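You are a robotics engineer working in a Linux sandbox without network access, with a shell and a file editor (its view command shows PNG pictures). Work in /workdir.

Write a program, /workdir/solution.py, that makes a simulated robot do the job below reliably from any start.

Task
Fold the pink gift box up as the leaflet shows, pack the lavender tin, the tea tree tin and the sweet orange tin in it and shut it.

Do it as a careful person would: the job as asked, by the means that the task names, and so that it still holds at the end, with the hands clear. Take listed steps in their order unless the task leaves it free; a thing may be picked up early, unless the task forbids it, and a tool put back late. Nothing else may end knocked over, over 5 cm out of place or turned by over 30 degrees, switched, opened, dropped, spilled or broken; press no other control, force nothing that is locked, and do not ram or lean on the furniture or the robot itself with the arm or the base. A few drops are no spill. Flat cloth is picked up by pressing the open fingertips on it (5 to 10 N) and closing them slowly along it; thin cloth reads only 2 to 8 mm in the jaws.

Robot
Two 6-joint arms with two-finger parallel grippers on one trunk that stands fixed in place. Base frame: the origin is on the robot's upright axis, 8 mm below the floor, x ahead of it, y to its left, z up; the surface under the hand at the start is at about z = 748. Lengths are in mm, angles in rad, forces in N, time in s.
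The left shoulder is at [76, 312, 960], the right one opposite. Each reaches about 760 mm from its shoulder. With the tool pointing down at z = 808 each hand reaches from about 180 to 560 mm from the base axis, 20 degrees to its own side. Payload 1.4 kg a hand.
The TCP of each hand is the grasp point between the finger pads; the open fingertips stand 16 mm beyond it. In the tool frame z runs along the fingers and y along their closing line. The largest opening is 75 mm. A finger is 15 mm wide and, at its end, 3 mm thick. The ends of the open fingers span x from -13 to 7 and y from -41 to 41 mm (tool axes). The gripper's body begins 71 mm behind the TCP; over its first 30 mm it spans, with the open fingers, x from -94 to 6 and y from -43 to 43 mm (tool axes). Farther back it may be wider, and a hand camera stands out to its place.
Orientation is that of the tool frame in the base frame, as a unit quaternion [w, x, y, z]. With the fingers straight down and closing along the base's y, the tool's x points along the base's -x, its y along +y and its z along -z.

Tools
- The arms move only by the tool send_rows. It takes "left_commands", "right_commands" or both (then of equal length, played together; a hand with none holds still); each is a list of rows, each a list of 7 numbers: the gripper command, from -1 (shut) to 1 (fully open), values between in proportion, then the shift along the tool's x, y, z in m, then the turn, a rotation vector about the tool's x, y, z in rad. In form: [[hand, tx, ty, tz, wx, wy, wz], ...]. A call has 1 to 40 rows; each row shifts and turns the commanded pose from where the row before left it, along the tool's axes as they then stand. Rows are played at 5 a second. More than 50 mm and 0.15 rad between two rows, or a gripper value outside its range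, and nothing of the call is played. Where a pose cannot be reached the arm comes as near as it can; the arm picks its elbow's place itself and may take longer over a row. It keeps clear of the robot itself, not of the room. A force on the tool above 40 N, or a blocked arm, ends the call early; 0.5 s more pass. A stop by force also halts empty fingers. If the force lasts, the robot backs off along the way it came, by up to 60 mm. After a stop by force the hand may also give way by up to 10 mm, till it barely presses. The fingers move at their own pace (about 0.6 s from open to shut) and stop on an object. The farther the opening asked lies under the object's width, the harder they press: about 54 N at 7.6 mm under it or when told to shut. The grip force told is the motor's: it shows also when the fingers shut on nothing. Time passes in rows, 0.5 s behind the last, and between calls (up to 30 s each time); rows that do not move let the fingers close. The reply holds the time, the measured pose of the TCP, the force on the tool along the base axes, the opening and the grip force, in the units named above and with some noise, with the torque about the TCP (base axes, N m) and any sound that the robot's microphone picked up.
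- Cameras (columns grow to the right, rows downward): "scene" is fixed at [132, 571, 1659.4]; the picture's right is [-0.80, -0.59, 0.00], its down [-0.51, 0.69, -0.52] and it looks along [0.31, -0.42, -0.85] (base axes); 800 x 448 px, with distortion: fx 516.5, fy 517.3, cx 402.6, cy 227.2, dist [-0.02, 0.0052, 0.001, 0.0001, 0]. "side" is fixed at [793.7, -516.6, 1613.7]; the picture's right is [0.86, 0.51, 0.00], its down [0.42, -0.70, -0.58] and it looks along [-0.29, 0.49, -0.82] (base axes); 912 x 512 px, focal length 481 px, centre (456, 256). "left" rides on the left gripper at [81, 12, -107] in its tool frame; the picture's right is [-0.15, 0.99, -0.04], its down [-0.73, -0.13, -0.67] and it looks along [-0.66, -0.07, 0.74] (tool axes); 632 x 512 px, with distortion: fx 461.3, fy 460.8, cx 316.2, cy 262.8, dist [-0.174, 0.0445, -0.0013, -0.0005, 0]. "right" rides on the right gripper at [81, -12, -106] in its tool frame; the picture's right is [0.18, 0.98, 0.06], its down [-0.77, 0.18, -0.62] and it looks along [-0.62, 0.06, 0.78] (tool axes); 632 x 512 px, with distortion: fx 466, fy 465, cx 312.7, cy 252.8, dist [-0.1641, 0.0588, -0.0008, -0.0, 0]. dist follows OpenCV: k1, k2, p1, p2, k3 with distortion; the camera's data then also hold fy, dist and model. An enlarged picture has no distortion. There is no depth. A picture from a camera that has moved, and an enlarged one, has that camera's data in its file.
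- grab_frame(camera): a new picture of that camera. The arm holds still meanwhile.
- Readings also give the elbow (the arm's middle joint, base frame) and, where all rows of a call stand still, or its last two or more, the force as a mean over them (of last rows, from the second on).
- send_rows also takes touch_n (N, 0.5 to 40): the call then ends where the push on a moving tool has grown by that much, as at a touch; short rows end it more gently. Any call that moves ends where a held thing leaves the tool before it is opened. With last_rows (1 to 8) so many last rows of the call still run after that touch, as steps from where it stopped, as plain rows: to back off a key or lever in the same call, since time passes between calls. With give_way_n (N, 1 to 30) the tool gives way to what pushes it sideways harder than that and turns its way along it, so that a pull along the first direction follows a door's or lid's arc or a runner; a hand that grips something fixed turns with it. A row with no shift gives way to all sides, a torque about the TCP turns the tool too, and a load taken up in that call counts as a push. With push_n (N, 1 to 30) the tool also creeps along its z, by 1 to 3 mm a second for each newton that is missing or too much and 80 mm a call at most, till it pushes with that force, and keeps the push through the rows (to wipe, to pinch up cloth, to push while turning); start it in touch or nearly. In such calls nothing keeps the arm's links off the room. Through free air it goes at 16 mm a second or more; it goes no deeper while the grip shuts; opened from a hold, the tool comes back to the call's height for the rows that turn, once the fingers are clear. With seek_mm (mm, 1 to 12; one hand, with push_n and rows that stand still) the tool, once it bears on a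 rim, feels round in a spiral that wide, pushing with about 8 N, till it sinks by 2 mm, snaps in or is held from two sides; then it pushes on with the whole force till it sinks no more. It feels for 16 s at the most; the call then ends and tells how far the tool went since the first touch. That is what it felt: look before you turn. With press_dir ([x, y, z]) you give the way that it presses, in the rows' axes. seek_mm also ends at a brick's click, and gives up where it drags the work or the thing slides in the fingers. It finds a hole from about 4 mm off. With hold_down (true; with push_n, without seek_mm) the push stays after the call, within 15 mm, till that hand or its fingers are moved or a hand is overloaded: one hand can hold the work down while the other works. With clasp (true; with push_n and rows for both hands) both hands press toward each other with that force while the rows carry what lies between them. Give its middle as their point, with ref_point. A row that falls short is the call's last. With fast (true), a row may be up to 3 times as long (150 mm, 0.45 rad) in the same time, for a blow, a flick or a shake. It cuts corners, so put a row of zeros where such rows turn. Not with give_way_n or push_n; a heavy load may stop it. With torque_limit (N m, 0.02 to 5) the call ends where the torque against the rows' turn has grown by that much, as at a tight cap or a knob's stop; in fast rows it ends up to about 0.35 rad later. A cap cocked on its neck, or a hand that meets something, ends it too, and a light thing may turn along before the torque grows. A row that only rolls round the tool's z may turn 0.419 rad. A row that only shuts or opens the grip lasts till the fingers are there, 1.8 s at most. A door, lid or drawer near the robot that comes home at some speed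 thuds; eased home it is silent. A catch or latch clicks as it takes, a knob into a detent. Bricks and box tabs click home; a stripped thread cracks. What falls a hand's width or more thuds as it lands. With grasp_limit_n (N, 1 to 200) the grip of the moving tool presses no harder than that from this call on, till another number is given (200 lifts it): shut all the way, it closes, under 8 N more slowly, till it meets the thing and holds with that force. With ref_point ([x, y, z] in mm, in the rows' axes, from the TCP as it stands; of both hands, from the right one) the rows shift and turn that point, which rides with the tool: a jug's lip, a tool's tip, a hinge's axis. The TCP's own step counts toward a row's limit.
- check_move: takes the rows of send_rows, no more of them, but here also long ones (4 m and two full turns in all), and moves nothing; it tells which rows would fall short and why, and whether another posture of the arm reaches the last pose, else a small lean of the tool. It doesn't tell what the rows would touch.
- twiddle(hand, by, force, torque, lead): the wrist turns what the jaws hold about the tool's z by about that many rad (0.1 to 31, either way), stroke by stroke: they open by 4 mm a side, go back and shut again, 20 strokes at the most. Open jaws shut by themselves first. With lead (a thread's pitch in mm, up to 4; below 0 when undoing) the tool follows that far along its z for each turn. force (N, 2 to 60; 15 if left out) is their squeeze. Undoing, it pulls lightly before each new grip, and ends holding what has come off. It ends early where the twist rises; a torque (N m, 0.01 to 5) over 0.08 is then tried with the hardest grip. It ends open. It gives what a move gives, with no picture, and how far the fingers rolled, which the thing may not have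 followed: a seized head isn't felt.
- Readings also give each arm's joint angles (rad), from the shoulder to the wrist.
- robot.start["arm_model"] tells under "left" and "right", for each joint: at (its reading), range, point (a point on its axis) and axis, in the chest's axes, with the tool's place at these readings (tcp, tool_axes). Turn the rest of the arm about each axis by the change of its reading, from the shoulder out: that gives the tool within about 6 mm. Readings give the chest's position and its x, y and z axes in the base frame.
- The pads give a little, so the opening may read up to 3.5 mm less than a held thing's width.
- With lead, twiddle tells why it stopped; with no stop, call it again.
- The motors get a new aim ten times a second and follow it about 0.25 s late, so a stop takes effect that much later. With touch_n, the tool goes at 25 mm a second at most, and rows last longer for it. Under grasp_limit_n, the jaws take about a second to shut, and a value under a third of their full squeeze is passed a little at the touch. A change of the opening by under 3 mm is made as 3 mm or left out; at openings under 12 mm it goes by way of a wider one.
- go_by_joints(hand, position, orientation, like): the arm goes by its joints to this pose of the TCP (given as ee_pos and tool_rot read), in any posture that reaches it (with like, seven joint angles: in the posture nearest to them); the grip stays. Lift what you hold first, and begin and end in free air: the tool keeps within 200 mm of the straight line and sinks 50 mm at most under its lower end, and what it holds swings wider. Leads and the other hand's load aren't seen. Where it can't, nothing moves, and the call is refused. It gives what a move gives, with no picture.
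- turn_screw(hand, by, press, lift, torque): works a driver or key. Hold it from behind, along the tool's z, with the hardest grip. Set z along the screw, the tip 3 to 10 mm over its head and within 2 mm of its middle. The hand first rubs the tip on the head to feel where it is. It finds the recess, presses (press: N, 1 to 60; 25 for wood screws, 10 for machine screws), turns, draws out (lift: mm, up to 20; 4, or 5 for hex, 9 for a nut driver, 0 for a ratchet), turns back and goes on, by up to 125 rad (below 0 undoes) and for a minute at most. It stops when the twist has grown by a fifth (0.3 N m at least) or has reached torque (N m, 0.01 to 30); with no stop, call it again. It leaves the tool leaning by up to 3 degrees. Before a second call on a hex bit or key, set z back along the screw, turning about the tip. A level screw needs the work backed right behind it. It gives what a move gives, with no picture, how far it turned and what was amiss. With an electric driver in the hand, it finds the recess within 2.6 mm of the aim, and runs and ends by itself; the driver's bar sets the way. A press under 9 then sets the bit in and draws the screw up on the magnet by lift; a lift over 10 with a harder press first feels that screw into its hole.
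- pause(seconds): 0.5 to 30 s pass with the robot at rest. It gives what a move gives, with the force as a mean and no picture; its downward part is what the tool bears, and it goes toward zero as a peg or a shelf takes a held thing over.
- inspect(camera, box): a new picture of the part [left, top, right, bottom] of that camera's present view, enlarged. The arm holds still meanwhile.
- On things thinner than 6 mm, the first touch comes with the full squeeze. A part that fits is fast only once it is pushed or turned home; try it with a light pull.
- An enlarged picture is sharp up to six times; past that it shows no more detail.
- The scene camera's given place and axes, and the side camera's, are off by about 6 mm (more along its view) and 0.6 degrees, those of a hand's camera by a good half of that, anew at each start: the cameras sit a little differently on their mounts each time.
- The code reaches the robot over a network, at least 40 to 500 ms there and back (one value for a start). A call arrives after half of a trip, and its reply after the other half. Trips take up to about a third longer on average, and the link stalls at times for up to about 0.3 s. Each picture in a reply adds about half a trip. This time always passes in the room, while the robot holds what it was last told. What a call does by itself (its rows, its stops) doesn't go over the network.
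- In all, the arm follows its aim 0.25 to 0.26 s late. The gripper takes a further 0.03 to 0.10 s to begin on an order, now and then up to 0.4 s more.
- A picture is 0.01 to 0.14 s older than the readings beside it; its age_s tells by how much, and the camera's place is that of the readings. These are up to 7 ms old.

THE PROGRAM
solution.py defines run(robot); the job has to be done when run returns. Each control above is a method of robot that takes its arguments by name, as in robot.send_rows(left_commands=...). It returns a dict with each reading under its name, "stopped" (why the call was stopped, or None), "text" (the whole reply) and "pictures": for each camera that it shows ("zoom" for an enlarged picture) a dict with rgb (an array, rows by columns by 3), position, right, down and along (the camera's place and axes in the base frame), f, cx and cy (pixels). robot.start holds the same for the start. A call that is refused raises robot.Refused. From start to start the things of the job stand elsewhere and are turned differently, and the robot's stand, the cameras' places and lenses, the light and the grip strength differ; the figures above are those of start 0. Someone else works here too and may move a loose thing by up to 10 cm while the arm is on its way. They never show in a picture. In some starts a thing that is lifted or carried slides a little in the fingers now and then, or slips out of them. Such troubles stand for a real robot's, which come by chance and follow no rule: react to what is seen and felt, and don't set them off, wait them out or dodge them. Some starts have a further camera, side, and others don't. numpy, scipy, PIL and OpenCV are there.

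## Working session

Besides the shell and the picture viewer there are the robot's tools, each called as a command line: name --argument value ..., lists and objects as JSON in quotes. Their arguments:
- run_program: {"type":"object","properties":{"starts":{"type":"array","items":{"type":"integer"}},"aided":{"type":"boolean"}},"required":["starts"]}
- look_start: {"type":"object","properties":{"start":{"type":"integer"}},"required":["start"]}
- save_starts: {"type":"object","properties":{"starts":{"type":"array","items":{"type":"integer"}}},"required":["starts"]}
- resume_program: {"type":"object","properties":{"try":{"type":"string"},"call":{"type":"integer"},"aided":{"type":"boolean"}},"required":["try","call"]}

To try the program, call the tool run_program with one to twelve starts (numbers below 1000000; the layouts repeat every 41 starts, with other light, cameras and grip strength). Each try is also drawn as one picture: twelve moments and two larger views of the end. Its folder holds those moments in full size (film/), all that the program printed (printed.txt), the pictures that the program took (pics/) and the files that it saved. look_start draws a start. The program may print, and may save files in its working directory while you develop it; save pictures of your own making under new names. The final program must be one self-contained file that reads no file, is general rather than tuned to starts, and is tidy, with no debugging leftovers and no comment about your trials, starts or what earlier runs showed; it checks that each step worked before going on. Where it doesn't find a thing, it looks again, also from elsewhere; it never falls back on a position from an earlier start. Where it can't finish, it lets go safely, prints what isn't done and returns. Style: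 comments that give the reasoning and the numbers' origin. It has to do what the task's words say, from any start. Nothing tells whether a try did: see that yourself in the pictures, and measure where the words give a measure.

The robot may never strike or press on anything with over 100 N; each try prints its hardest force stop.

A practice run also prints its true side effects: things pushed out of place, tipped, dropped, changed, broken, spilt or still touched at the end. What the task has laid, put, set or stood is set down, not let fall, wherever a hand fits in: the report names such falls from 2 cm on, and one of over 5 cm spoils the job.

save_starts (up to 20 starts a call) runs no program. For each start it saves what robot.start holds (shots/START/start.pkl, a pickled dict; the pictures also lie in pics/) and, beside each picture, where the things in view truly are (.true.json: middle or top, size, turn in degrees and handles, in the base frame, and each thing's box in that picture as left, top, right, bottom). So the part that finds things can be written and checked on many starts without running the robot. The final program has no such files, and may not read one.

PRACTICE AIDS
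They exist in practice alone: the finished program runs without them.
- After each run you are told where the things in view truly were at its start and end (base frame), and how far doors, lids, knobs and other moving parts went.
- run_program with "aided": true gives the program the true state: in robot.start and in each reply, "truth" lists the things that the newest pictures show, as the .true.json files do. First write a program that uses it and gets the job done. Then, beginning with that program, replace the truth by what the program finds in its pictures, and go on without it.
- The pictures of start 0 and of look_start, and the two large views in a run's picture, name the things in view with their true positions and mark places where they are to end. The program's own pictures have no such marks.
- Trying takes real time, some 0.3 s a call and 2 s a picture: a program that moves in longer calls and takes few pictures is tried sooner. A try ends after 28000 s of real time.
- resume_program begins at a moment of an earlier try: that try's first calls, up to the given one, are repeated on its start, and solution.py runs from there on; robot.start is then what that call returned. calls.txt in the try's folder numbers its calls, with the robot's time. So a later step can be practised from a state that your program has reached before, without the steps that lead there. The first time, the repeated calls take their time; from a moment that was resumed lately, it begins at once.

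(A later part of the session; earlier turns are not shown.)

```bash
cd /workdir && wc -l src/*.py dev/*.py
```

```text
   122 src/10_kin.py
   104 src/20_box.py
   192 src/30_world.py
   127 src/35_edges.py
   169 src/40_arm.py
     5 src/45_look.py
   206 src/50_plan.py
   135 src/60_fold.py
   105 src/65_push.py
    47 dev/cal0.py
    28 dev/cal1.py
    59 dev/cal2.py
    13 dev/coll.py
    24 dev/coll2.py
   119 dev/devtools.py
    24 dev/e1.py
     5 dev/e10.py
    29 dev/e11.py
    28 dev/e12.py
    29 dev/e13.py
    14 dev/e14.py
    31 dev/e2.py
    45 dev/e3.py
    38 dev/e4.py
    30 dev/e5.py
    34 dev/e6.py
    36 dev/e7.py
    34 dev/e8.py
    35 dev/e9.py
     4 dev/ed.py
    12 dev/fing0.py
    32 dev/fing1.py
     9 dev/fing2.py
    64 dev/fit0.py
    52 dev/lib0.py
    20 dev/mosaic.py
    13 dev/off.py
   190 dev/old_fold.py
    17 dev/p1.py
     6 dev/p2.py
    18 dev/p3.py
    10 dev/show.py
    27 dev/tips.py
    11 dev/tops.py
    27 dev/util.py
  2379 total
```

```bash
cd /workdir && cat src/10_kin.py src/20_box.py src/30_world.py
```

```text
import cv2
import numpy as np

rad = np.radians
X, Y, Z = np.eye(3)


class Failed(Exception):
    """A step did not work out."""


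def unit(v):
    v = np.asarray(v, float)
    return v / np.maximum(np.linalg.norm(v, axis=-1, keepdims=True), 1e-9)


def rot(vector):
    """Rotation matrix of a rotation vector."""
    return cv2.Rodrigues(np.asarray(vector, float))[0]


def rotvec(matrix):
    return cv2.Rodrigues(np.ascontiguousarray(matrix, float))[0].ravel()


def about(axis, angle):
    """Rotations about coordinate axis 0, 1 or 2, for an array of angles."""
    angle = np.asarray(angle, float)
    i, j = (axis + 1) % 3, (axis + 2) % 3
    out = np.zeros(angle.shape + (3, 3))
    out[..., axis, axis] = 1
    out[..., i, i] = out[..., j, j] = np.cos(angle)
    out[..., j, i] = np.sin(angle)
    out[..., i, j] = -out[..., j, i]
    return out


def frame(z, x):
    """Tool axes with the fingers along z and the camera's side as near to x as can be."""
    z = unit(z)
    x = unit(x - z * (z @ x))
    return np.c_[x, np.cross(z, x), z]


def wrap(angle):
    return (angle + np.pi) % (2 * np.pi) - np.pi


# ---------------------------------------------------------------------------
# Kinematics
# ---------------------------------------------------------------------------

MOVING_JOINTS = [0, 1, 3, 4, 5, 6]      # the third of the seven readings is a fixed joint
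TIP = np.array([0.0, 0.0, 16.0])        # middle of the shut fingers' flat end, tool frame


class Chain:
    """Closed-form kinematics of one arm, with lengths from robot.start["arm_model"].

    Joint vectors are (azimuth, shoulder, elbow, wrist pitch, wrist swing, roll), with
    the left arm's mirrored signs undone. Everything works on arrays of them.
    """

    def __init__(self, start, hand):
        model = start["arm_model"][hand]
        at, limits, point, axis = (np.array(model[key], float)[MOVING_JOINTS]
                                   for key in ("at", "range", "point", "axis"))
        mirror = np.sign(axis[0, 2])
        self.sign = np.array([mirror, 1, 1, 1, mirror, mirror])
        self.zero = np.array([0, 0, 0, 0, np.pi / 2, 0])
        self.low, self.high = np.sort((limits.T - self.zero) * self.sign, axis=0)
        self.base = np.r_[point[0, :2], point[1, 2]] + start["chest position"]
        self.shoulder = np.linalg.norm((point[1] - point[0])[:2])
        self.upper, self.fore = np.linalg.norm(np.diff(point[1:4], axis=0), axis=1)
        fore = point[3] - point[2]
        self.crank = np.arctan2(fore @ np.cross(axis[1], Z), fore[2]) - at[1] - at[2]
        self.low[2] = 0.2 - self.crank      # keep clear of the stretched elbow
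        wrist = point[4] + axis[4] * ((point[3] - point[4]) @ axis[4])
        self.wrist = np.linalg.norm(wrist - point[3])
        self.tool = np.array(model["tool_axes"]) @ (model["tcp"] - wrist)

    def from_reading(self, angles):
        return (np.array(angles)[MOVING_JOINTS] - self.zero) * self.sign

    def links(self, q):
        """Shoulder, elbow, wrist pitch joint and wrist centre."""
        azimuth = q[..., :1]
        slope = np.cumsum(q[..., 1:4], axis=-1) + [0, self.crank, 0]
        slope = np.concatenate([np.full_like(azimuth, np.pi / 2), slope], axis=-1)
        length = np.array([self.shoulder, self.upper, self.fore, self.wrist])
        out = np.cumsum(length * np.sin(slope), axis=-1)
        up = np.cumsum(length * np.cos(slope), axis=-1)
        return self.base + np.stack([out * np.cos(azimuth), out * np.sin(azimuth), up], axis=-1)

    def forward(self, q):
        R = (about(2, q[..., 0]) @ about(1, q[..., 1:4].sum(-1))
             @ about(0, q[..., 4]) @ about(2, q[..., 5]))
        return self.links(q)[..., 3, :] + R @ self.tool, R

    def inverse(self, p, R):
        """Joints for TCP poses, and the room (rad) to the nearest limit; below 0: unreachable."""
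        w = p - R @ self.tool - self.base
        azimuth = np.arctan2(w[..., 1], w[..., 0])
        M = about(2, -azimuth) @ R
        pitch = np.arctan2(M[..., 0, 2], M[..., 2, 2]) % (2 * np.pi)
        swing = -np.arcsin(np.clip(M[..., 1, 2], -1, 1))
        roll = np.arctan2(M[..., 1, 0], M[..., 1, 1])
        out = np.hypot(w[..., 0], w[..., 1]) - self.shoulder - self.wrist * np.sin(pitch)
        up = w[..., 2] - self.wrist * np.cos(pitch)
        cos = (out ** 2 + up ** 2 - self.upper ** 2 - self.fore ** 2) / (2 * self.upper * self.fore)
        bend = np.arccos(np.clip(cos, -1, 1))
        shoulder = np.arctan2(out, up) - np.arctan2(self.fore * np.sin(bend),
                                                    self.upper + self.fore * np.cos(bend))
        elbow = bend - self.crank
        q = np.stack([azimuth, shoulder, elbow, pitch - shoulder - elbow, swing, roll], axis=-1)
        return q, np.minimum(q - self.low, self.high - q).min(-1)

    def tip_jacobian(self, q, aside=0.0):
        """How a fingertip, that far along the tool's y, moves (mm) per rad of each joint: 6 x 3."""
        p, R = self.forward(q[..., None, :] + 1e-5 * np.r_[np.zeros((1, 6)), np.eye(6)])
        tips = p + R @ (TIP + aside * Y)
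        return (tips[..., 1:, :] - tips[..., :1, :]) / 1e-5


# ---------------------------------------------------------------------------
# The box. Its frame lies in the middle of the floor panel, half way through the card:
# x along the long side, y towards the lid, z up. Sizes are measured from enlarged pictures
# of the flat blank. Panels that come in pairs end in "+" or "-", the sign of their x.
# ---------------------------------------------------------------------------

SKIN = 1.4              # half the card's thickness
CREASE_MOMENT = 1.5     # N mm that each mm of a crease resists with, from pushing on the card
SIDE_X, WALL_Y, EAR_Y = 96.5, 61.6, 58.2
TOP_Y, INNER_Y, LID_Y, FLAP_Y, WING_X = 109.6, 116.4, 109.5, 222.2, 92.2


def mirrored(half):
    return half + [(-x, y) for x, y in half[::-1]]


class Panel:
    """A flat piece of the blank that turns about a crease in its parent."""

    def __init__(self, parent, crease, outward, outline):
        self.parent = parent
        self.outward = np.r_[outward, 0.0]              # from the crease to the free edge
        self.pivot = self.outward * crease
        self.axis = np.cross(self.outward, Z)           # a positive angle folds it up
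        outline = np.array(outline, float)
        if cv2.contourArea(outline.astype(np.float32), True) < 0:
            outline = outline[::-1]
        self.outline = outline                          # counter-clockwise
        rim = [a + share * (b - a) for a, b in zip(outline, np.roll(outline, -1, axis=0))
               for share in np.arange(0, 1, 7 / np.linalg.norm(b - a))]
        low, high = outline.min(0), outline.max(0)
        face = [(x, y) for x in np.arange(low[0], high[0], 16) for y in np.arange(low[1], high[1], 16)
                if cv2.pointPolygonTest(outline.astype(np.float32), (x, y), True) > 5]
        self.points = np.c_[rim + face, np.zeros(len(rim + face))]      # for keeping hands clear
        self.moment = CREASE_MOMENT * np.ptp(outline @ self.axis[:2])


def blank_panels():
    panels = {
        "floor": Panel(None, 0, (1, 0), mirrored([(SIDE_X, -WALL_Y), (SIDE_X, WALL_Y)])),
        "front": Panel("floor", WALL_Y, (0, -1), mirrored([(98, -WALL_Y), (98, -TOP_Y)])),
        "top": Panel("front", TOP_Y, (0, -1), mirrored([(94, -TOP_Y), (94, -INNER_Y)])),
        "inner": Panel("top", INNER_Y, (0, -1), mirrored(
            [(93.7, -INNER_Y), (91.2, -163), (72, -163), (69, -166), (39, -166), (36, -163)])),
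        "back": Panel("floor", WALL_Y, (0, 1), mirrored([(96.9, WALL_Y), (96.9, LID_Y)])),
        "lid": Panel("back", LID_Y, (0, 1), mirrored([(WING_X, LID_Y), (WING_X, FLAP_Y)])),
        "flap": Panel("lid", FLAP_Y, (0, 1), mirrored([(87.6, FLAP_Y), (76, 262.7)])),
    }
    pairs = {
        "side": ("floor", SIDE_X, (1, 0),
                 [(SIDE_X, -EAR_Y), (145, -EAR_Y), (145, EAR_Y), (SIDE_X, EAR_Y)]),
        "front ear": ("side", EAR_Y, (0, -1), [(100.2, -EAR_Y), (143.2, -EAR_Y), (143.2, -98.3),
                                               (133.2, -118.6), (100.2, -118.6)]),
        "back ear": ("side", EAR_Y, (0, 1), [(100.2, EAR_Y), (143.2, EAR_Y), (143.2, 93.4),
                                             (132.5, 114), (100.2, 114)]),
        "wing": ("lid", WING_X, (1, 0), [(WING_X, 216.8), (132.4, 201), (132.4, 160), (125.1, 145),
                                         (117.4, 132.7), (109.1, 123), (99.1, 117), (WING_X, 116)]),
    }
    for name, (parent, crease, outward, outline) in pairs.items():
        for mark, sign in (("+", 1), ("-", -1)):
            panels[name + mark] = Panel(parent + mark if parent in pairs else parent, crease,
                                        np.multiply(outward, (sign, 1)),
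                                        np.multiply(outline, (sign, 1)))
    return panels


PANELS = blank_panels()
NAMES = list(PANELS)
CREASES = NAMES[1:]


def panel_poses(angles):
    """Rotation and shift that take each panel from the flat blank to the folded box."""
    poses = {"floor": (np.eye(3), np.zeros(3))}
    for name in CREASES:
        panel = PANELS[name]
        R, t = poses[panel.parent]
        turn = rot(panel.axis * angles.get(name, 0.0))
        poses[name] = R @ turn, t + R @ (panel.pivot - turn @ panel.pivot)
    return poses


def cut_edges(step=4.0):
    """Points along the blank's cut edges: place, outward normal and panel number."""
    points, normals, owners = [], [], []
    outlines = [panel.outline.astype(np.float32) for panel in PANELS.values()]
    for number, outline in enumerate(outlines):
        for a, b in zip(outline, np.roll(outline, -1, axis=0)):
            length = np.linalg.norm(b - a)
            along = (b - a) / length
            normal = np.array([along[1], -along[0]])
            beyond = tuple(map(float, (a + b) / 2 + normal))
            if length < 8 or any(cv2.pointPolygonTest(o, beyond, False) >= 0 for o in outlines):
                continue
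            for s in np.linspace(2.5, length - 2.5, max(2, int(length / step))):
                points.append(np.r_[a + along * s, 0])
                normals.append(np.r_[normal, 0])
                owners.append(number)
    return np.array(points), np.array(normals), np.array(owners)


EDGE_POINTS, EDGE_NORMALS, EDGE_OWNERS = cut_edges()


# ---------------------------------------------------------------------------
# What is believed about the world: one Kalman filter over the arms' and cameras' errors,
# the box's place and its creases.
# ---------------------------------------------------------------------------

HANDS = ("left", "right")


class Belief:
    def __init__(self, start):
        self.at, mean, spread = {}, [], []

        def add(key, sigma, value=0.0):
            self.at[key] = np.arange(len(mean), len(mean) + len(sigma))
            mean.extend(np.broadcast_to(value, len(sigma)))
            spread.extend(sigma)

        # The spreads follow the robot's data sheet: the hand is off by 2 to 6 degrees, which
        # the small wrist motors account for, and cameras by 6 mm and 0.6 degrees or half of it.
        for hand in HANDS:
            add((hand, "joints"), rad([0.5, 0.4, 0.4, 2.8, 1.4, 2.5]))
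            add((hand, "sag"), [0.004, 0.004], [0.007, 0.004])
            add((hand, "stand"), [11, 3, 2.5, 0.006, 0.007, 0.004], [0, 0, 0, 0, -0.008, 0])
            add((hand, "camera"), [3.5, 3.5, 4.5, 0.006, 0.006, 0.006])
        for camera in ("scene", "side"):
            add((camera, "camera"), [8, 8, 8, 0.011, 0.011, 0.011])
        add("shake", [0.0] * 6)             # what the model leaves open in one picture
        add("box", [0.0] * 4)               # x, y, z, yaw
        add("creases", [0.0] * len(CREASES))
        self.x = np.array(mean, float)
        self.P = np.diag(np.square(spread))
        self.chains = {hand: Chain(start, hand) for hand in HANDS}

    def reset(self, index, value, sigma):
        self.x[index] = value
        self.P[index, :] = self.P[:, index] = 0
        self.P[index, index] = np.square(sigma)

    def loosen(self, index, sigma):
        self.P[index, index] += np.square(sigma)

    def crease(self, name):
        return self.at["creases"][CREASES.index(name)]

    def angles(self, x=None):
        return dict(zip(CREASES, (self.x if x is None else x)[self.at["creases"]]))

    def box_pose(self, x=None):
        box = (self.x if x is None else x)[self.at["box"]]
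        return box[:3], about(2, box[3])

    def table(self):
        return self.x[self.at["box"][2]] - SKIN

    def panel_pose(self, name, angles=None):
        """From the flat blank to the base frame, with some creases at other angles if given."""
        origin, turn = self.box_pose()
        R, t = panel_poses({**self.angles(), **(angles or {})})[name]
        return turn @ R, turn @ t + origin

    def on_panel(self, name, points, angles=None):
        R, t = self.panel_pose(name, angles)
        return np.asarray(points, float) @ R.T + t

    def card(self, names=NAMES, angles=None):
        return np.concatenate([self.on_panel(name, PANELS[name].points, angles) for name in names])

    def joint_error(self, hand, q, x):
        """True less read joint angles: fixed offsets, and the wrist's sag under the hand."""
        pitch = q[..., 1:4].sum(-1)
        error = np.zeros_like(q) + x[self.at[hand, "joints"]]
        error[..., 3:5] += x[self.at[hand, "sag"]] * np.stack(
            [np.sin(pitch) * np.cos(q[..., 4]), np.cos(pitch) * np.sin(q[..., 4])], axis=-1)
        return error

    def stand(self, hand, x):
        """Rotation and shift of the whole arm, turning about the middle of the work area."""
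        stand, middle = x[self.at[hand, "stand"]], np.array([400.0, -100.0, 850.0])
        turn = rot(stand[3:])
        return turn, stand[:3] + middle - turn @ middle

    def tool_pose(self, hand, q, x=None):
        """Where the TCP truly is at these joint readings."""
        x = self.x if x is None else x
        p, R = self.chains[hand].forward(q + self.joint_error(hand, q, x))
        turn, shift = self.stand(hand, x)
        return p @ turn.T + shift, turn @ R

    def joints_for(self, hand, tip, R):
        """Joint readings that truly put the fingertip there, and their room to the limits."""
        turn, shift = self.stand(hand, self.x)
        chain = self.chains[hand]
        q, _ = chain.inverse((tip - R @ TIP - shift) @ turn, turn.T @ R)
        q = q - self.joint_error(hand, q, self.x)
        return q, np.minimum(q - chain.low, chain.high - q).min(-1)

    def jacobian(self, function, x, index):
        base = function(x)
        columns = []
        for i in index:
            moved = x.copy()
            moved[i] += 1e-5
            columns.append((function(moved) - base) / 1e-5)
        return np.array(columns).T

    def update(self, index, J, residual, sigma):
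        """Kalman update with measurements J @ (change of x[index]) = residual."""
        weighted = J / np.square(np.broadcast_to(sigma, len(J)))[:, None]
        information = J.T @ weighted
        gain = self.P[:, index] @ np.linalg.inv(
            np.eye(len(index)) + information @ self.P[np.ix_(index, index)])
        self.x = self.x + gain @ (weighted.T @ residual)
        self.P = self.P - gain @ information @ self.P[index, :]
        self.P = (self.P + self.P.T) / 2

    def nudged(self, distance):
        """The box may have been shifted by about this much, and turned to match."""
        self.loosen(self.at["box"], [distance, distance, 0, distance / 130])

    def touched(self, hand, q, height):
        """At these joint readings the fingertip was felt to be that high over the table."""
        def above(x):
            p, R = self.tool_pose(hand, q, x)
            return (p + R @ TIP)[2:] - x[self.at["box"][2]] + SKIN

        index = np.r_[self.arm_index(hand), self.at["box"]]
        self.update(index, self.jacobian(above, self.x, index), height - above(self.x), 1.2)

    def arm_index(self, hand):
        return np.concatenate([self.at[hand, part] for part in ("joints", "sag", "stand")])


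class View:
    """A picture with its camera, placed by the belief rather than by the readings."""

    def __init__(self, belief, camera, picture, arm=None):
        self.belief, self.camera, self.rgb = belief, camera, picture["rgb"]
        self.smooth = cv2.GaussianBlur(self.rgb.astype(np.float32), (0, 0), 0.8)
        self.focal = np.array([picture["f"], picture.get("fy", picture["f"])])
        self.centre = np.array([picture["cx"], picture["cy"]]) - 0.5    # as array indices
        self.dist = np.array(picture.get("dist", [0] * 5), float)
        self.position = np.array(picture["position"], float)
        self.axes = np.array([picture[key] for key in ("right", "down", "along")], float).T
        self.index = np.r_[belief.at[camera, "camera"], belief.at["shake"]]
        self.q = None
        if arm is not None:                 # a hand camera is kept in the tool's frame
            self.q = arm.q + arm.slack()
            self.position, self.axes = arm.mount
            self.index = np.r_[self.index, belief.arm_index(camera)]

    def mount(self, x):
        error = x[self.belief.at[self.camera, "camera"]]
        return self.position + error[:3], rot(error[3:]) @ self.axes

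    def pose(self, x=None):
        x = self.belief.x if x is None else x
        position, axes = self.mount(x)
        if self.q is not None:
            p, R = self.belief.tool_pose(self.camera, self.q, x)
            position, axes = p + R @ position, R @ axes
        shake = x[self.belief.at["shake"]]
        return position + shake[:3], rot(shake[3:]) @ axes

    def pixels(self, points, pose=None):
        """Pixels of points; those behind or far beside the lens get absurd ones."""
        position, axes = pose or self.pose()
        local = (points - position) @ axes
        u, v = np.moveaxis(np.clip(local[..., :2] / np.maximum(local[..., 2:], 1), -9, 9), -1, 0)
        k1, k2, p1, p2, k3 = self.dist
        r2 = np.minimum(u * u + v * v, 1.8)
        gain = 1 + r2 * (k1 + r2 * (k2 + r2 * k3))
        return self.centre + self.focal * np.stack(
            [u * gain + 2 * p1 * u * v + p2 * (r2 + 2 * u * u),
             v * gain + p1 * (r2 + 2 * v * v) + 2 * p2 * u * v], axis=-1)

    def inside(self, pixels, border=3):
        size = np.array(self.rgb.shape[1::-1])
        return ((pixels > border) & (pixels < size - 1 - border)).all(-1)


def sample(image, pixels):
    pixels = pixels.astype(np.float32)
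    return cv2.remap(image, pixels[..., 0], pixels[..., 1], cv2.INTER_LINEAR,
                     borderMode=cv2.BORDER_REPLICATE)


def pinkness(rgb):
    """Blue and red against green: about 0.3 higher on the card than on wood or grey."""
    log = np.log(rgb + 12.0)
    return log[..., 2] + 0.6 * log[..., 0] - 1.6 * log[..., 1]
```

```bash
cd /workdir && cat src/40_arm.py src/45_look.py src/50_plan.py
```

```text
# ---------------------------------------------------------------------------
# Moving the arms
# ---------------------------------------------------------------------------

STIFFNESS = np.array([80, 80, 80, 10, 10, 10]) * 1e3    # N mm per rad, from pressing on the table
STICTION = np.array([4, 14, 9, 8, 9, 7]) * 1e-3         # rad that each joint trails its command
FLEX = 0.085            # the gears give by this share of what the motors do, unseen by the readings
FULL_OPENING = 75.0


def quaternion(R):
    vector = rotvec(R)
    angle = np.linalg.norm(vector)
    return [float(v) for v in np.r_[np.cos(angle / 2), np.sin(angle / 2) * unit(vector)]]


class Arm:
    """One arm: its readings, the pose last commanded, and paths turned into rows."""

    def __init__(self, belief, hand, start):
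        self.belief, self.hand, self.chain = belief, hand, belief.chains[hand]
        self.read(start)
        self.command = self.q.copy()        # joints of the commanded pose
        self.goal = self.q.copy()           # joints that this command is meant to give
        self.heading = np.zeros(6)          # which way each joint last moved, -1 to 1
        self.force = np.zeros(3)            # what the fingertip is told to press with
        self.bearing = 0.0                  # where between the fingers, along the tool's y
        self.grip = FULL_OPENING
        picture = start["pictures"][hand]
        p, R = self.chain.forward(self.q)
        axes = np.array([picture[key] for key in ("right", "down", "along")]).T
        self.mount = R.T @ (picture["position"] - p), R.T @ axes

    def read(self, reply):
        q = self.chain.from_reading(reply[self.hand + "_joint angles"])
        # The angles are rounded to 1 mrad, the position more finely: let it correct them.
        J = self.chain.tip_jacobian(q)
        miss = reply[self.hand + "_ee_pos"] - self.chain.forward(q)[0]
        self.q = q + J @ np.linalg.solve(J.T @ J + 1e4 * np.eye(3), miss)
        self.opening = reply[self.hand + "_opening"]
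        self.felt = np.array(reply[self.hand + "_force"])

    def give(self, q, force):
        """How far the motors lag their command while the fingertip presses with that force."""
        J = self.chain.tip_jacobian(q, self.bearing)
        return (J @ np.asarray(force, float)[..., None])[..., 0] / STIFFNESS

    def slack(self):
        """True less read angles from the load, and from 0.15 degrees of play in the first gear."""
        return self.heading * [-0.0026, 0, 0, 0, 0, 0] - FLEX * self.give(self.q, self.force)

    def pose(self, q=None):
        """True fingertip and tool axes, by default as now read."""
        p, R = self.belief.tool_pose(self.hand, self.q + self.slack() if q is None else q)
        return p + R @ TIP, R

    def loaded(self, q, force):
        """The command under which the fingertip, held at joints q, presses with that force."""
        return q + (1 + FLEX) * self.give(q, force)

    def joints(self, tips, axes):
        return self.belief.joints_for(self.hand, np.asarray(tips, float), np.asarray(axes))

    def rest(self):
        """Joint angles that fold the arm away to its own side, with the hand high up."""
        return np.array([0.35 * np.sign(self.chain.base[1]), 0.0, 1.75, 1.25, 0.0, 0.0])

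    def line(self, poses, step=15.0):
        """Joint goals, one a row, along straight lines through these (fingertip, axes) poses."""
        tips, axes = [], []
        tip, R = self.pose(self.goal)
        for next_tip, next_R in poses:
            turn = rotvec(next_R @ R.T)
            count = int(np.ceil(max(np.linalg.norm(next_tip - tip), 170 * np.linalg.norm(turn), 0.1) / step))
            for share in np.arange(1, count + 1) / count:
                tips.append(tip + share * (next_tip - tip))
                axes.append(rot(share * turn) @ R)
            tip, R = next_tip, next_R
        goals, room = self.joints(tips, axes)
        if room.min() < -0.02:
            raise Failed(f"the {self.hand} hand cannot reach along its way")
        return goals

    def swing(self, goal):
        """Joint goals straight to the given one, eased at both ends."""
        coarse = self.chain.forward(np.linspace(self.goal, goal, 9))
        length = max(np.linalg.norm(np.diff(coarse[0], axis=0), axis=1).sum() / 26,
                     sum(np.linalg.norm(rotvec(b @ a.T)) for a, b in zip(coarse[1], coarse[1][1:])) / 0.085)
        share = np.linspace(0, 1, int(length) + 3)[1:, None]
        return self.goal + share ** 2 * (3 - 2 * share) * (goal - self.goal)

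    def rows(self, goals, forces):
        """Rows that lead the soft joints to the goals, ahead by their friction and load."""
        rows = []
        for goal, force in zip(goals, forces):
            self.heading = np.clip(self.heading + (goal - self.goal) / 0.003, -1, 1)
            self.goal, self.force = goal, force
            command = self.loaded(goal, force) + STICTION * self.heading
            rows += self.rows_to(np.clip(command, self.chain.low + 0.03, self.chain.high - 0.03))
        return rows

    def rows_to(self, command):
        (p, next_p), (R, next_R) = self.chain.forward(np.array([self.command, command]))
        shift, turn = R.T @ (next_p - p), rotvec(R.T @ next_R)
        if np.linalg.norm(shift) > 48 or np.linalg.norm(turn) > 0.145:      # a row's limits
            return self.rows_to((self.command + command) / 2) + self.rows_to(command)
        self.command = command
        return [[2 * self.grip / FULL_OPENING - 1, *map(float, shift / 1000), *map(float, turn)]]


class Rig:
    """Both arms and the cameras, with the belief that they feed."""

    def __init__(self, robot):
        self.robot = robot
        self.belief = Belief(robot.start)
        self.arms = {hand: Arm(self.belief, hand, robot.start) for hand in HANDS}
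        self.left, self.right = self.arms["left"], self.arms["right"]
        self.heard = ""

    def other(self, arm):
        return self.left if arm is self.right else self.right

    def take(self, reply):
        for arm in self.arms.values():
            arm.read(reply)
        self.heard += reply["text"]

    def play(self, *moves, **options):
        """Run (arm, joint goals, fingertip forces) for one arm, or for both at once."""
        count = max(len(goals) for _, goals, _ in moves)
        for first in range(0, count, 32):       # leaves room for rows that have to be halved
            before = {arm: dict(vars(arm)) for arm, _, _ in moves}
            rows = {}
            for arm, goals, forces in moves:
                forces = np.broadcast_to(arm.force if forces is None else forces, (len(goals), 3))
                part = np.minimum(np.arange(first, min(first + 32, count)), len(goals) - 1)
                rows[arm.hand + "_commands"] = arm.rows(np.asarray(goals)[part], forces[part])
            longest = max(map(len, rows.values()))
            for own in rows.values():
                own += [own[-1][:1] + [0.0] * 6] * (longest - len(own))
            # A row that falls short would shift all later ones, so none may.
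            verdict = self.robot.check_move(**rows)["text"] if longest <= 40 else "too long: would fall short"
            if "would fall short" in verdict:
                for arm, state in before.items():
                    vars(arm).update(state)
                raise Failed(verdict)
            reply = self.robot.send_rows(**rows, **options)
            self.take(reply)
            if reply["stopped"] or "out of reach" in reply["text"]:
                for arm in before:
                    arm.command, arm.goal, arm.force = arm.q.copy(), arm.q.copy(), np.zeros(3)
                raise Failed(reply["stopped"] or "an arm fell short")

    def anchor(self, arm):
        """Rows are relative, so tell the robot outright which pose they are to count from."""
        p, R = arm.chain.forward(arm.q)
        arm.command, arm.goal, arm.force = arm.q.copy(), arm.q.copy(), np.zeros(3)
        self.take(self.robot.go_by_joints(hand=arm.hand, position=[float(v) for v in p],
                                          orientation=quaternion(R)))

    def move(self, arm, goals, forces=None, **options):
        self.play((arm, goals, forces), **options)

    def view(self, camera):
        picture = self.robot.grab_frame(camera=camera)["pictures"][camera]
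        return View(self.belief, camera, picture, self.arms.get(camera))


def glance(rig, arm):
    """Look at the box from where the hand is; returns how many edge points agree."""
    return fit_box(rig.view(arm.hand))


# ---------------------------------------------------------------------------
# Choosing how to hold a hand
# ---------------------------------------------------------------------------

# Balls (x, y, z, radius) that cover the arm, fitted to where check_move reports a meeting.
TOOL_BALLS = np.array(
    [[-8, 0, -18, 14], [-12, 0, -45, 20], [-50, 0, -55, 18], [-44, 0, -110, 32], [-44, 0, -143, 28],
     [-44, 0, -169, 35], [86, 0, -112, 24], [45, 0, -114, 10]]
    + [[x, y, -80, 14] for x in (-6, -44, -84) for y in (-32, 32)]
    + [[x, y, -60, 16] for x in (-8, -80) for y in (-14, 14)], float)
FINGER_BALLS = np.r_[np.zeros((len(TOOL_BALLS) - 4, 3)), [-Y, Y, -Y, Y]] / 2    # shift per mm of opening
WRIST_BALLS = np.array([[-64, 0, 0, 37], [-45, 0, -41, 24], [0, 0, -72, 48]], float)
FOREARM = np.linspace(0.2, 1, 5)[:, None]
RADII = np.r_[TOOL_BALLS[:, 3], WRIST_BALLS[:, 3], 35, 30, 32, 38, 45]
SHELF_FRONT, SHELF_LOW, SHELF_HIGH = 162, 777, 858      # the robot's own base plate


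def balls(chain, q, opening):
    """Middles of the balls at joint angles q."""
    p, R = chain.forward(q)
    links = chain.links(q)
    wrist = about(2, q[..., 0]) @ about(1, q[..., 1:4].sum(-1))
    return np.concatenate([p[..., None, :] + (TOOL_BALLS[:, :3] + opening * FINGER_BALLS) @ R.swapaxes(-1, -2),
                           links[..., 3:, :] + WRIST_BALLS[:, :3] @ wrist.swapaxes(-1, -2),
                           links[..., 2:3, :] * (1 - FOREARM) + links[..., 1:2, :] * FOREARM], axis=-2)


def arm_gap(first, second):
    """Least distance between two arms' balls."""
    square = ((first ** 2).sum(-1)[..., None] + (second ** 2).sum(-1)[..., None, :]
              - 2 * first @ second.swapaxes(-1, -2))
    return (np.sqrt(np.maximum(square, 0)) - RADII[:, None] - RADII).min((-1, -2))


def shelf_gap(centres):
    height = np.maximum(np.maximum(centres[..., 2] - SHELF_HIGH, SHELF_LOW - centres[..., 2]), 0)
    return (np.hypot(np.maximum(centres[..., 0] - SHELF_FRONT, 0), height) - RADII).min(-1)


def hand_gap(points, tips, axes, opening=0.0):
    """Least distance from the points to the hand, for each pose of its fingertip."""
    local = (points - tips[..., None, :]).astype(np.float32) @ axes.astype(np.float32)
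    x, y, back = local[..., 0], np.abs(local[..., 1]), -local[..., 2]
    thickness = np.clip(0.415 * back - 3.5, 3.1 + 0.175 * back, 24)
    finger = np.max([-back, back - 90, x - 7, -0.83 * (x + 7 + 0.68 * back),
                     opening / 2 - y - 50 * (opening == 0), 0.95 * (y - opening / 2 - thickness)], axis=0)
    body = np.max([72 - back, back - 215, x - 7, -94 - x, y - 43], axis=0)
    camera = np.sqrt((x - 86) ** 2 + y ** 2 + (back - 128) ** 2) - 26
    return np.minimum(np.minimum(finger, body), camera).min(-1)


def standing(axes):
    """Height of the fingertip's middle when its lowest corner touches a level face."""
    return 7 * np.abs(axes[..., 2, 0]) + 3.1 * np.abs(axes[..., 2, 1])


def leeway(arm, tips, axes, forces=np.zeros(3), opening=0.0):
    """Room (mm) that poses leave to the joints' limits, the shelf and the table; and their balls.

    The robot checks the commanded pose, which a pressing arm lags well behind, so both count.
    """
    q, room = arm.joints(tips, axes)
    command = arm.loaded(q, forces)
    chain = arm.chain
    room = np.minimum(room, np.minimum(command - chain.low + [0, 0, 0.1, 0, 0, 0], chain.high - command).min(-1))
    centres = balls(chain, np.stack([q, command], axis=-2), opening)
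    above = (centres[..., 0, 3:, 2] - RADII[3:]).min(-1) - arm.belief.table()
    return np.min([250 * room - 8, shelf_gap(centres).min(-1) - 6, above - 8], axis=0), centres


def orientations(directions=70, rolls=12):
    """Tool axes spread evenly over the ways of pointing down, leaning by up to 65 degrees."""
    number = np.arange(directions)[:, None]
    tilt, heading = np.arccos(1 - 0.58 * number / directions), number * np.pi * (3 - 5 ** 0.5)
    roll = np.arange(rolls) * 2 * np.pi / rolls
    return (about(2, heading) @ about(1, np.pi - tilt) @ about(2, roll + heading)).reshape(-1, 3, 3)


ORIENTATIONS = orientations()
HOVER = 115.0           # fingertips travel this high over the table


def hover(arm, tip, axes):
    """A place in free air over the tip, drawn in towards the arm as far as its reach needs."""
    inward = unit((arm.chain.base - tip) * [1, 1, 0])
    top = max(arm.belief.table() + HOVER, arm.belief.card()[:, 2].max() + 30, tip[2] + 20)
    shifts = np.array([0, 15, -15, 30, -30, 45, 60, 80])
    places = np.r_[tip[:2], top] + shifts[:, None] * inward
    return places[np.argmax(np.minimum(leeway(arm, places, axes)[0], 25) - 0.1 * np.abs(shifts))]


def swing_gap(rig, arm, first, last):
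    """Least room on a swing from one set of joint angles to another."""
    q = np.linspace(first, last, 14)
    p, axes = rig.belief.tool_pose(arm.hand, q)
    tips, centres, other = p + axes @ TIP, balls(arm.chain, q, arm.grip), rig.other(arm)
    others = balls(other.chain, np.array([other.goal, other.command]), other.grip)
    return min(arm_gap(centres[:, None], others).min(), shelf_gap(centres).min(),
               hand_gap(rig.belief.card(), tips, axes, arm.grip).min(),
               tips[:, 2].min() - rig.belief.table() - 70)


def swing_to(rig, arm, goal):
    """Take a hand from free air to these joint angles, by a detour where the way is tight."""
    middle = (arm.goal + goal) / 2
    routes = [[goal], [middle - [0, 0.25, 0, 0, 0, 0], goal], [(middle + arm.rest()) / 2, goal],
              [arm.rest(), goal]]
    gaps = [min(swing_gap(rig, arm, a, b) for a, b in zip([arm.goal] + route, route)) for route in routes]
    for stop in routes[np.argmax(np.minimum(gaps, 25) - np.arange(len(routes)))]:
        rig.move(arm, arm.swing(stop), np.zeros(3))


def rise(rig, arm):
    """Lift a hand straight off the work and on into free air."""
    tip, axes = arm.pose(arm.goal)
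    top = hover(arm, tip, axes)
    if top[2] > tip[2] + 21:
        halfway = tip + (top - tip) * [0.25, 0.25, 0.5]
        rig.move(arm, arm.line([(halfway, axes), (top, axes)]), np.zeros(3))


def come_over(rig, arm, tip, axes, opening=0.0):
    rise(rig, arm)
    arm.grip = opening
    swing_to(rig, arm, arm.joints(hover(arm, tip, axes), axes)[0])


def sink(rig, arm, tip, axes):
    """Lower a hand that hovers over the tip, slowing down at the end."""
    top = arm.pose(arm.goal)[0]
    way = [tip + (top - tip) * [0.25, 0.25, 0.5], tip + 5 * Z, tip]
    rig.move(arm, arm.line([(place, axes) for place in way]), np.zeros(3))


def park(rig, arm):
    rise(rig, arm)
    if np.abs(arm.goal - arm.rest()).max() > 0.1:
        swing_to(rig, arm, arm.rest())


def land(rig, arm, tip, axes):
    """Set the fingers down in this pose. Returns False if there is nothing to stand on."""
    goals = arm.line([(tip, axes)], 3.5)
    rig.move(arm, np.r_[goals, goals[-1:]], np.r_[np.zeros((len(goals), 3)), [-2.5 * Z]])
    softness = arm.chain.tip_jacobian(arm.goal)[:, 2] @ arm.give(arm.goal, Z)    # mm per N in free air
    for force in (5, 7.5):
        height = arm.pose()[0][2]
        rig.move(arm, [arm.goal], -force * Z)
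        if height - arm.pose()[0][2] < 0.25 * 2.5 * softness:
            arm.goal = arm.q + arm.slack()
            rig.belief.touched(arm.hand, arm.goal, tip[2] - rig.belief.table())
            return True
    return False


class Holds:
    """The best few hundred ways for an arm to press on one of these spots, clear of the card."""

    def __init__(self, arm, spots, prices, card):
        tips = spots[:, None] + standing(ORIENTATIONS)[:, None] * Z
        reach = arm.joints(tips, ORIENTATIONS)[1]
        spot, turn = np.nonzero(reach >= min(0.08, reach.max()))
        tips, axes = tips[spot, turn], ORIENTATIONS[turn]
        room, centres = leeway(arm, tips, axes, -HOLD * Z)
        card = card[card[:, 2] > arm.belief.table() + 25][::2]
        if len(card):
            room = np.minimum(room, 2 * hand_gap(card, tips, axes) - 10)
        price = prices[spot] + 12 * (1 + axes[:, 2, 2])     # an upright hand presses more truly
        order = np.argsort(price - worth(room))
        good = max(np.sum(room > 5), 50)
        keep = order[:good:1 + good // 400]
        self.spot, self.axes, self.room, self.price, self.centres = (
            part[keep] for part in (spot, axes, room, price, centres.astype(np.float32)))

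    def best(self, others):
        """Score, spot number and axes of the hold that best keeps off the other arm's balls."""
        room = self.room
        for other in others.astype(np.float32):
            room = np.minimum(room, arm_gap(self.centres, other).min(-1) - 12)
        score = worth(room) - self.price
        return score.max(), self.spot[score.argmax()], self.axes[score.argmax()]


def worth(room):
    """Room counts fully up to 15 mm and hardly beyond 40; a lack of it counts tenfold."""
    return np.interp(room, [-1000, 0, 15, 40], [-10000, 0, 15, 22])


def hold(rig, arm, spot, axes, force):
    """Press the box onto the table with the shut fingers."""
    come_over(rig, arm, rig.belief.on_panel("floor", spot), axes)
    glance(rig, arm)
    tip = rig.belief.on_panel("floor", spot) + standing(axes) * Z
    sink(rig, arm, tip + 12 * Z, axes)
    if not land(rig, arm, tip, axes):
        raise Failed("the box was not under the holding hand")
    rig.move(arm, [arm.goal] * 3, np.outer([0.5, 0.75, 1], -force * Z))
    rig.belief.nudged(2.0)


def let_go(rig, arm):
    """Take the push off a hand, so that it does not spring, and lift it."""
    rig.move(arm, [arm.goal] * 3, np.outer([0.6, 0.25, 0], arm.force))
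    rise(rig, arm)
```

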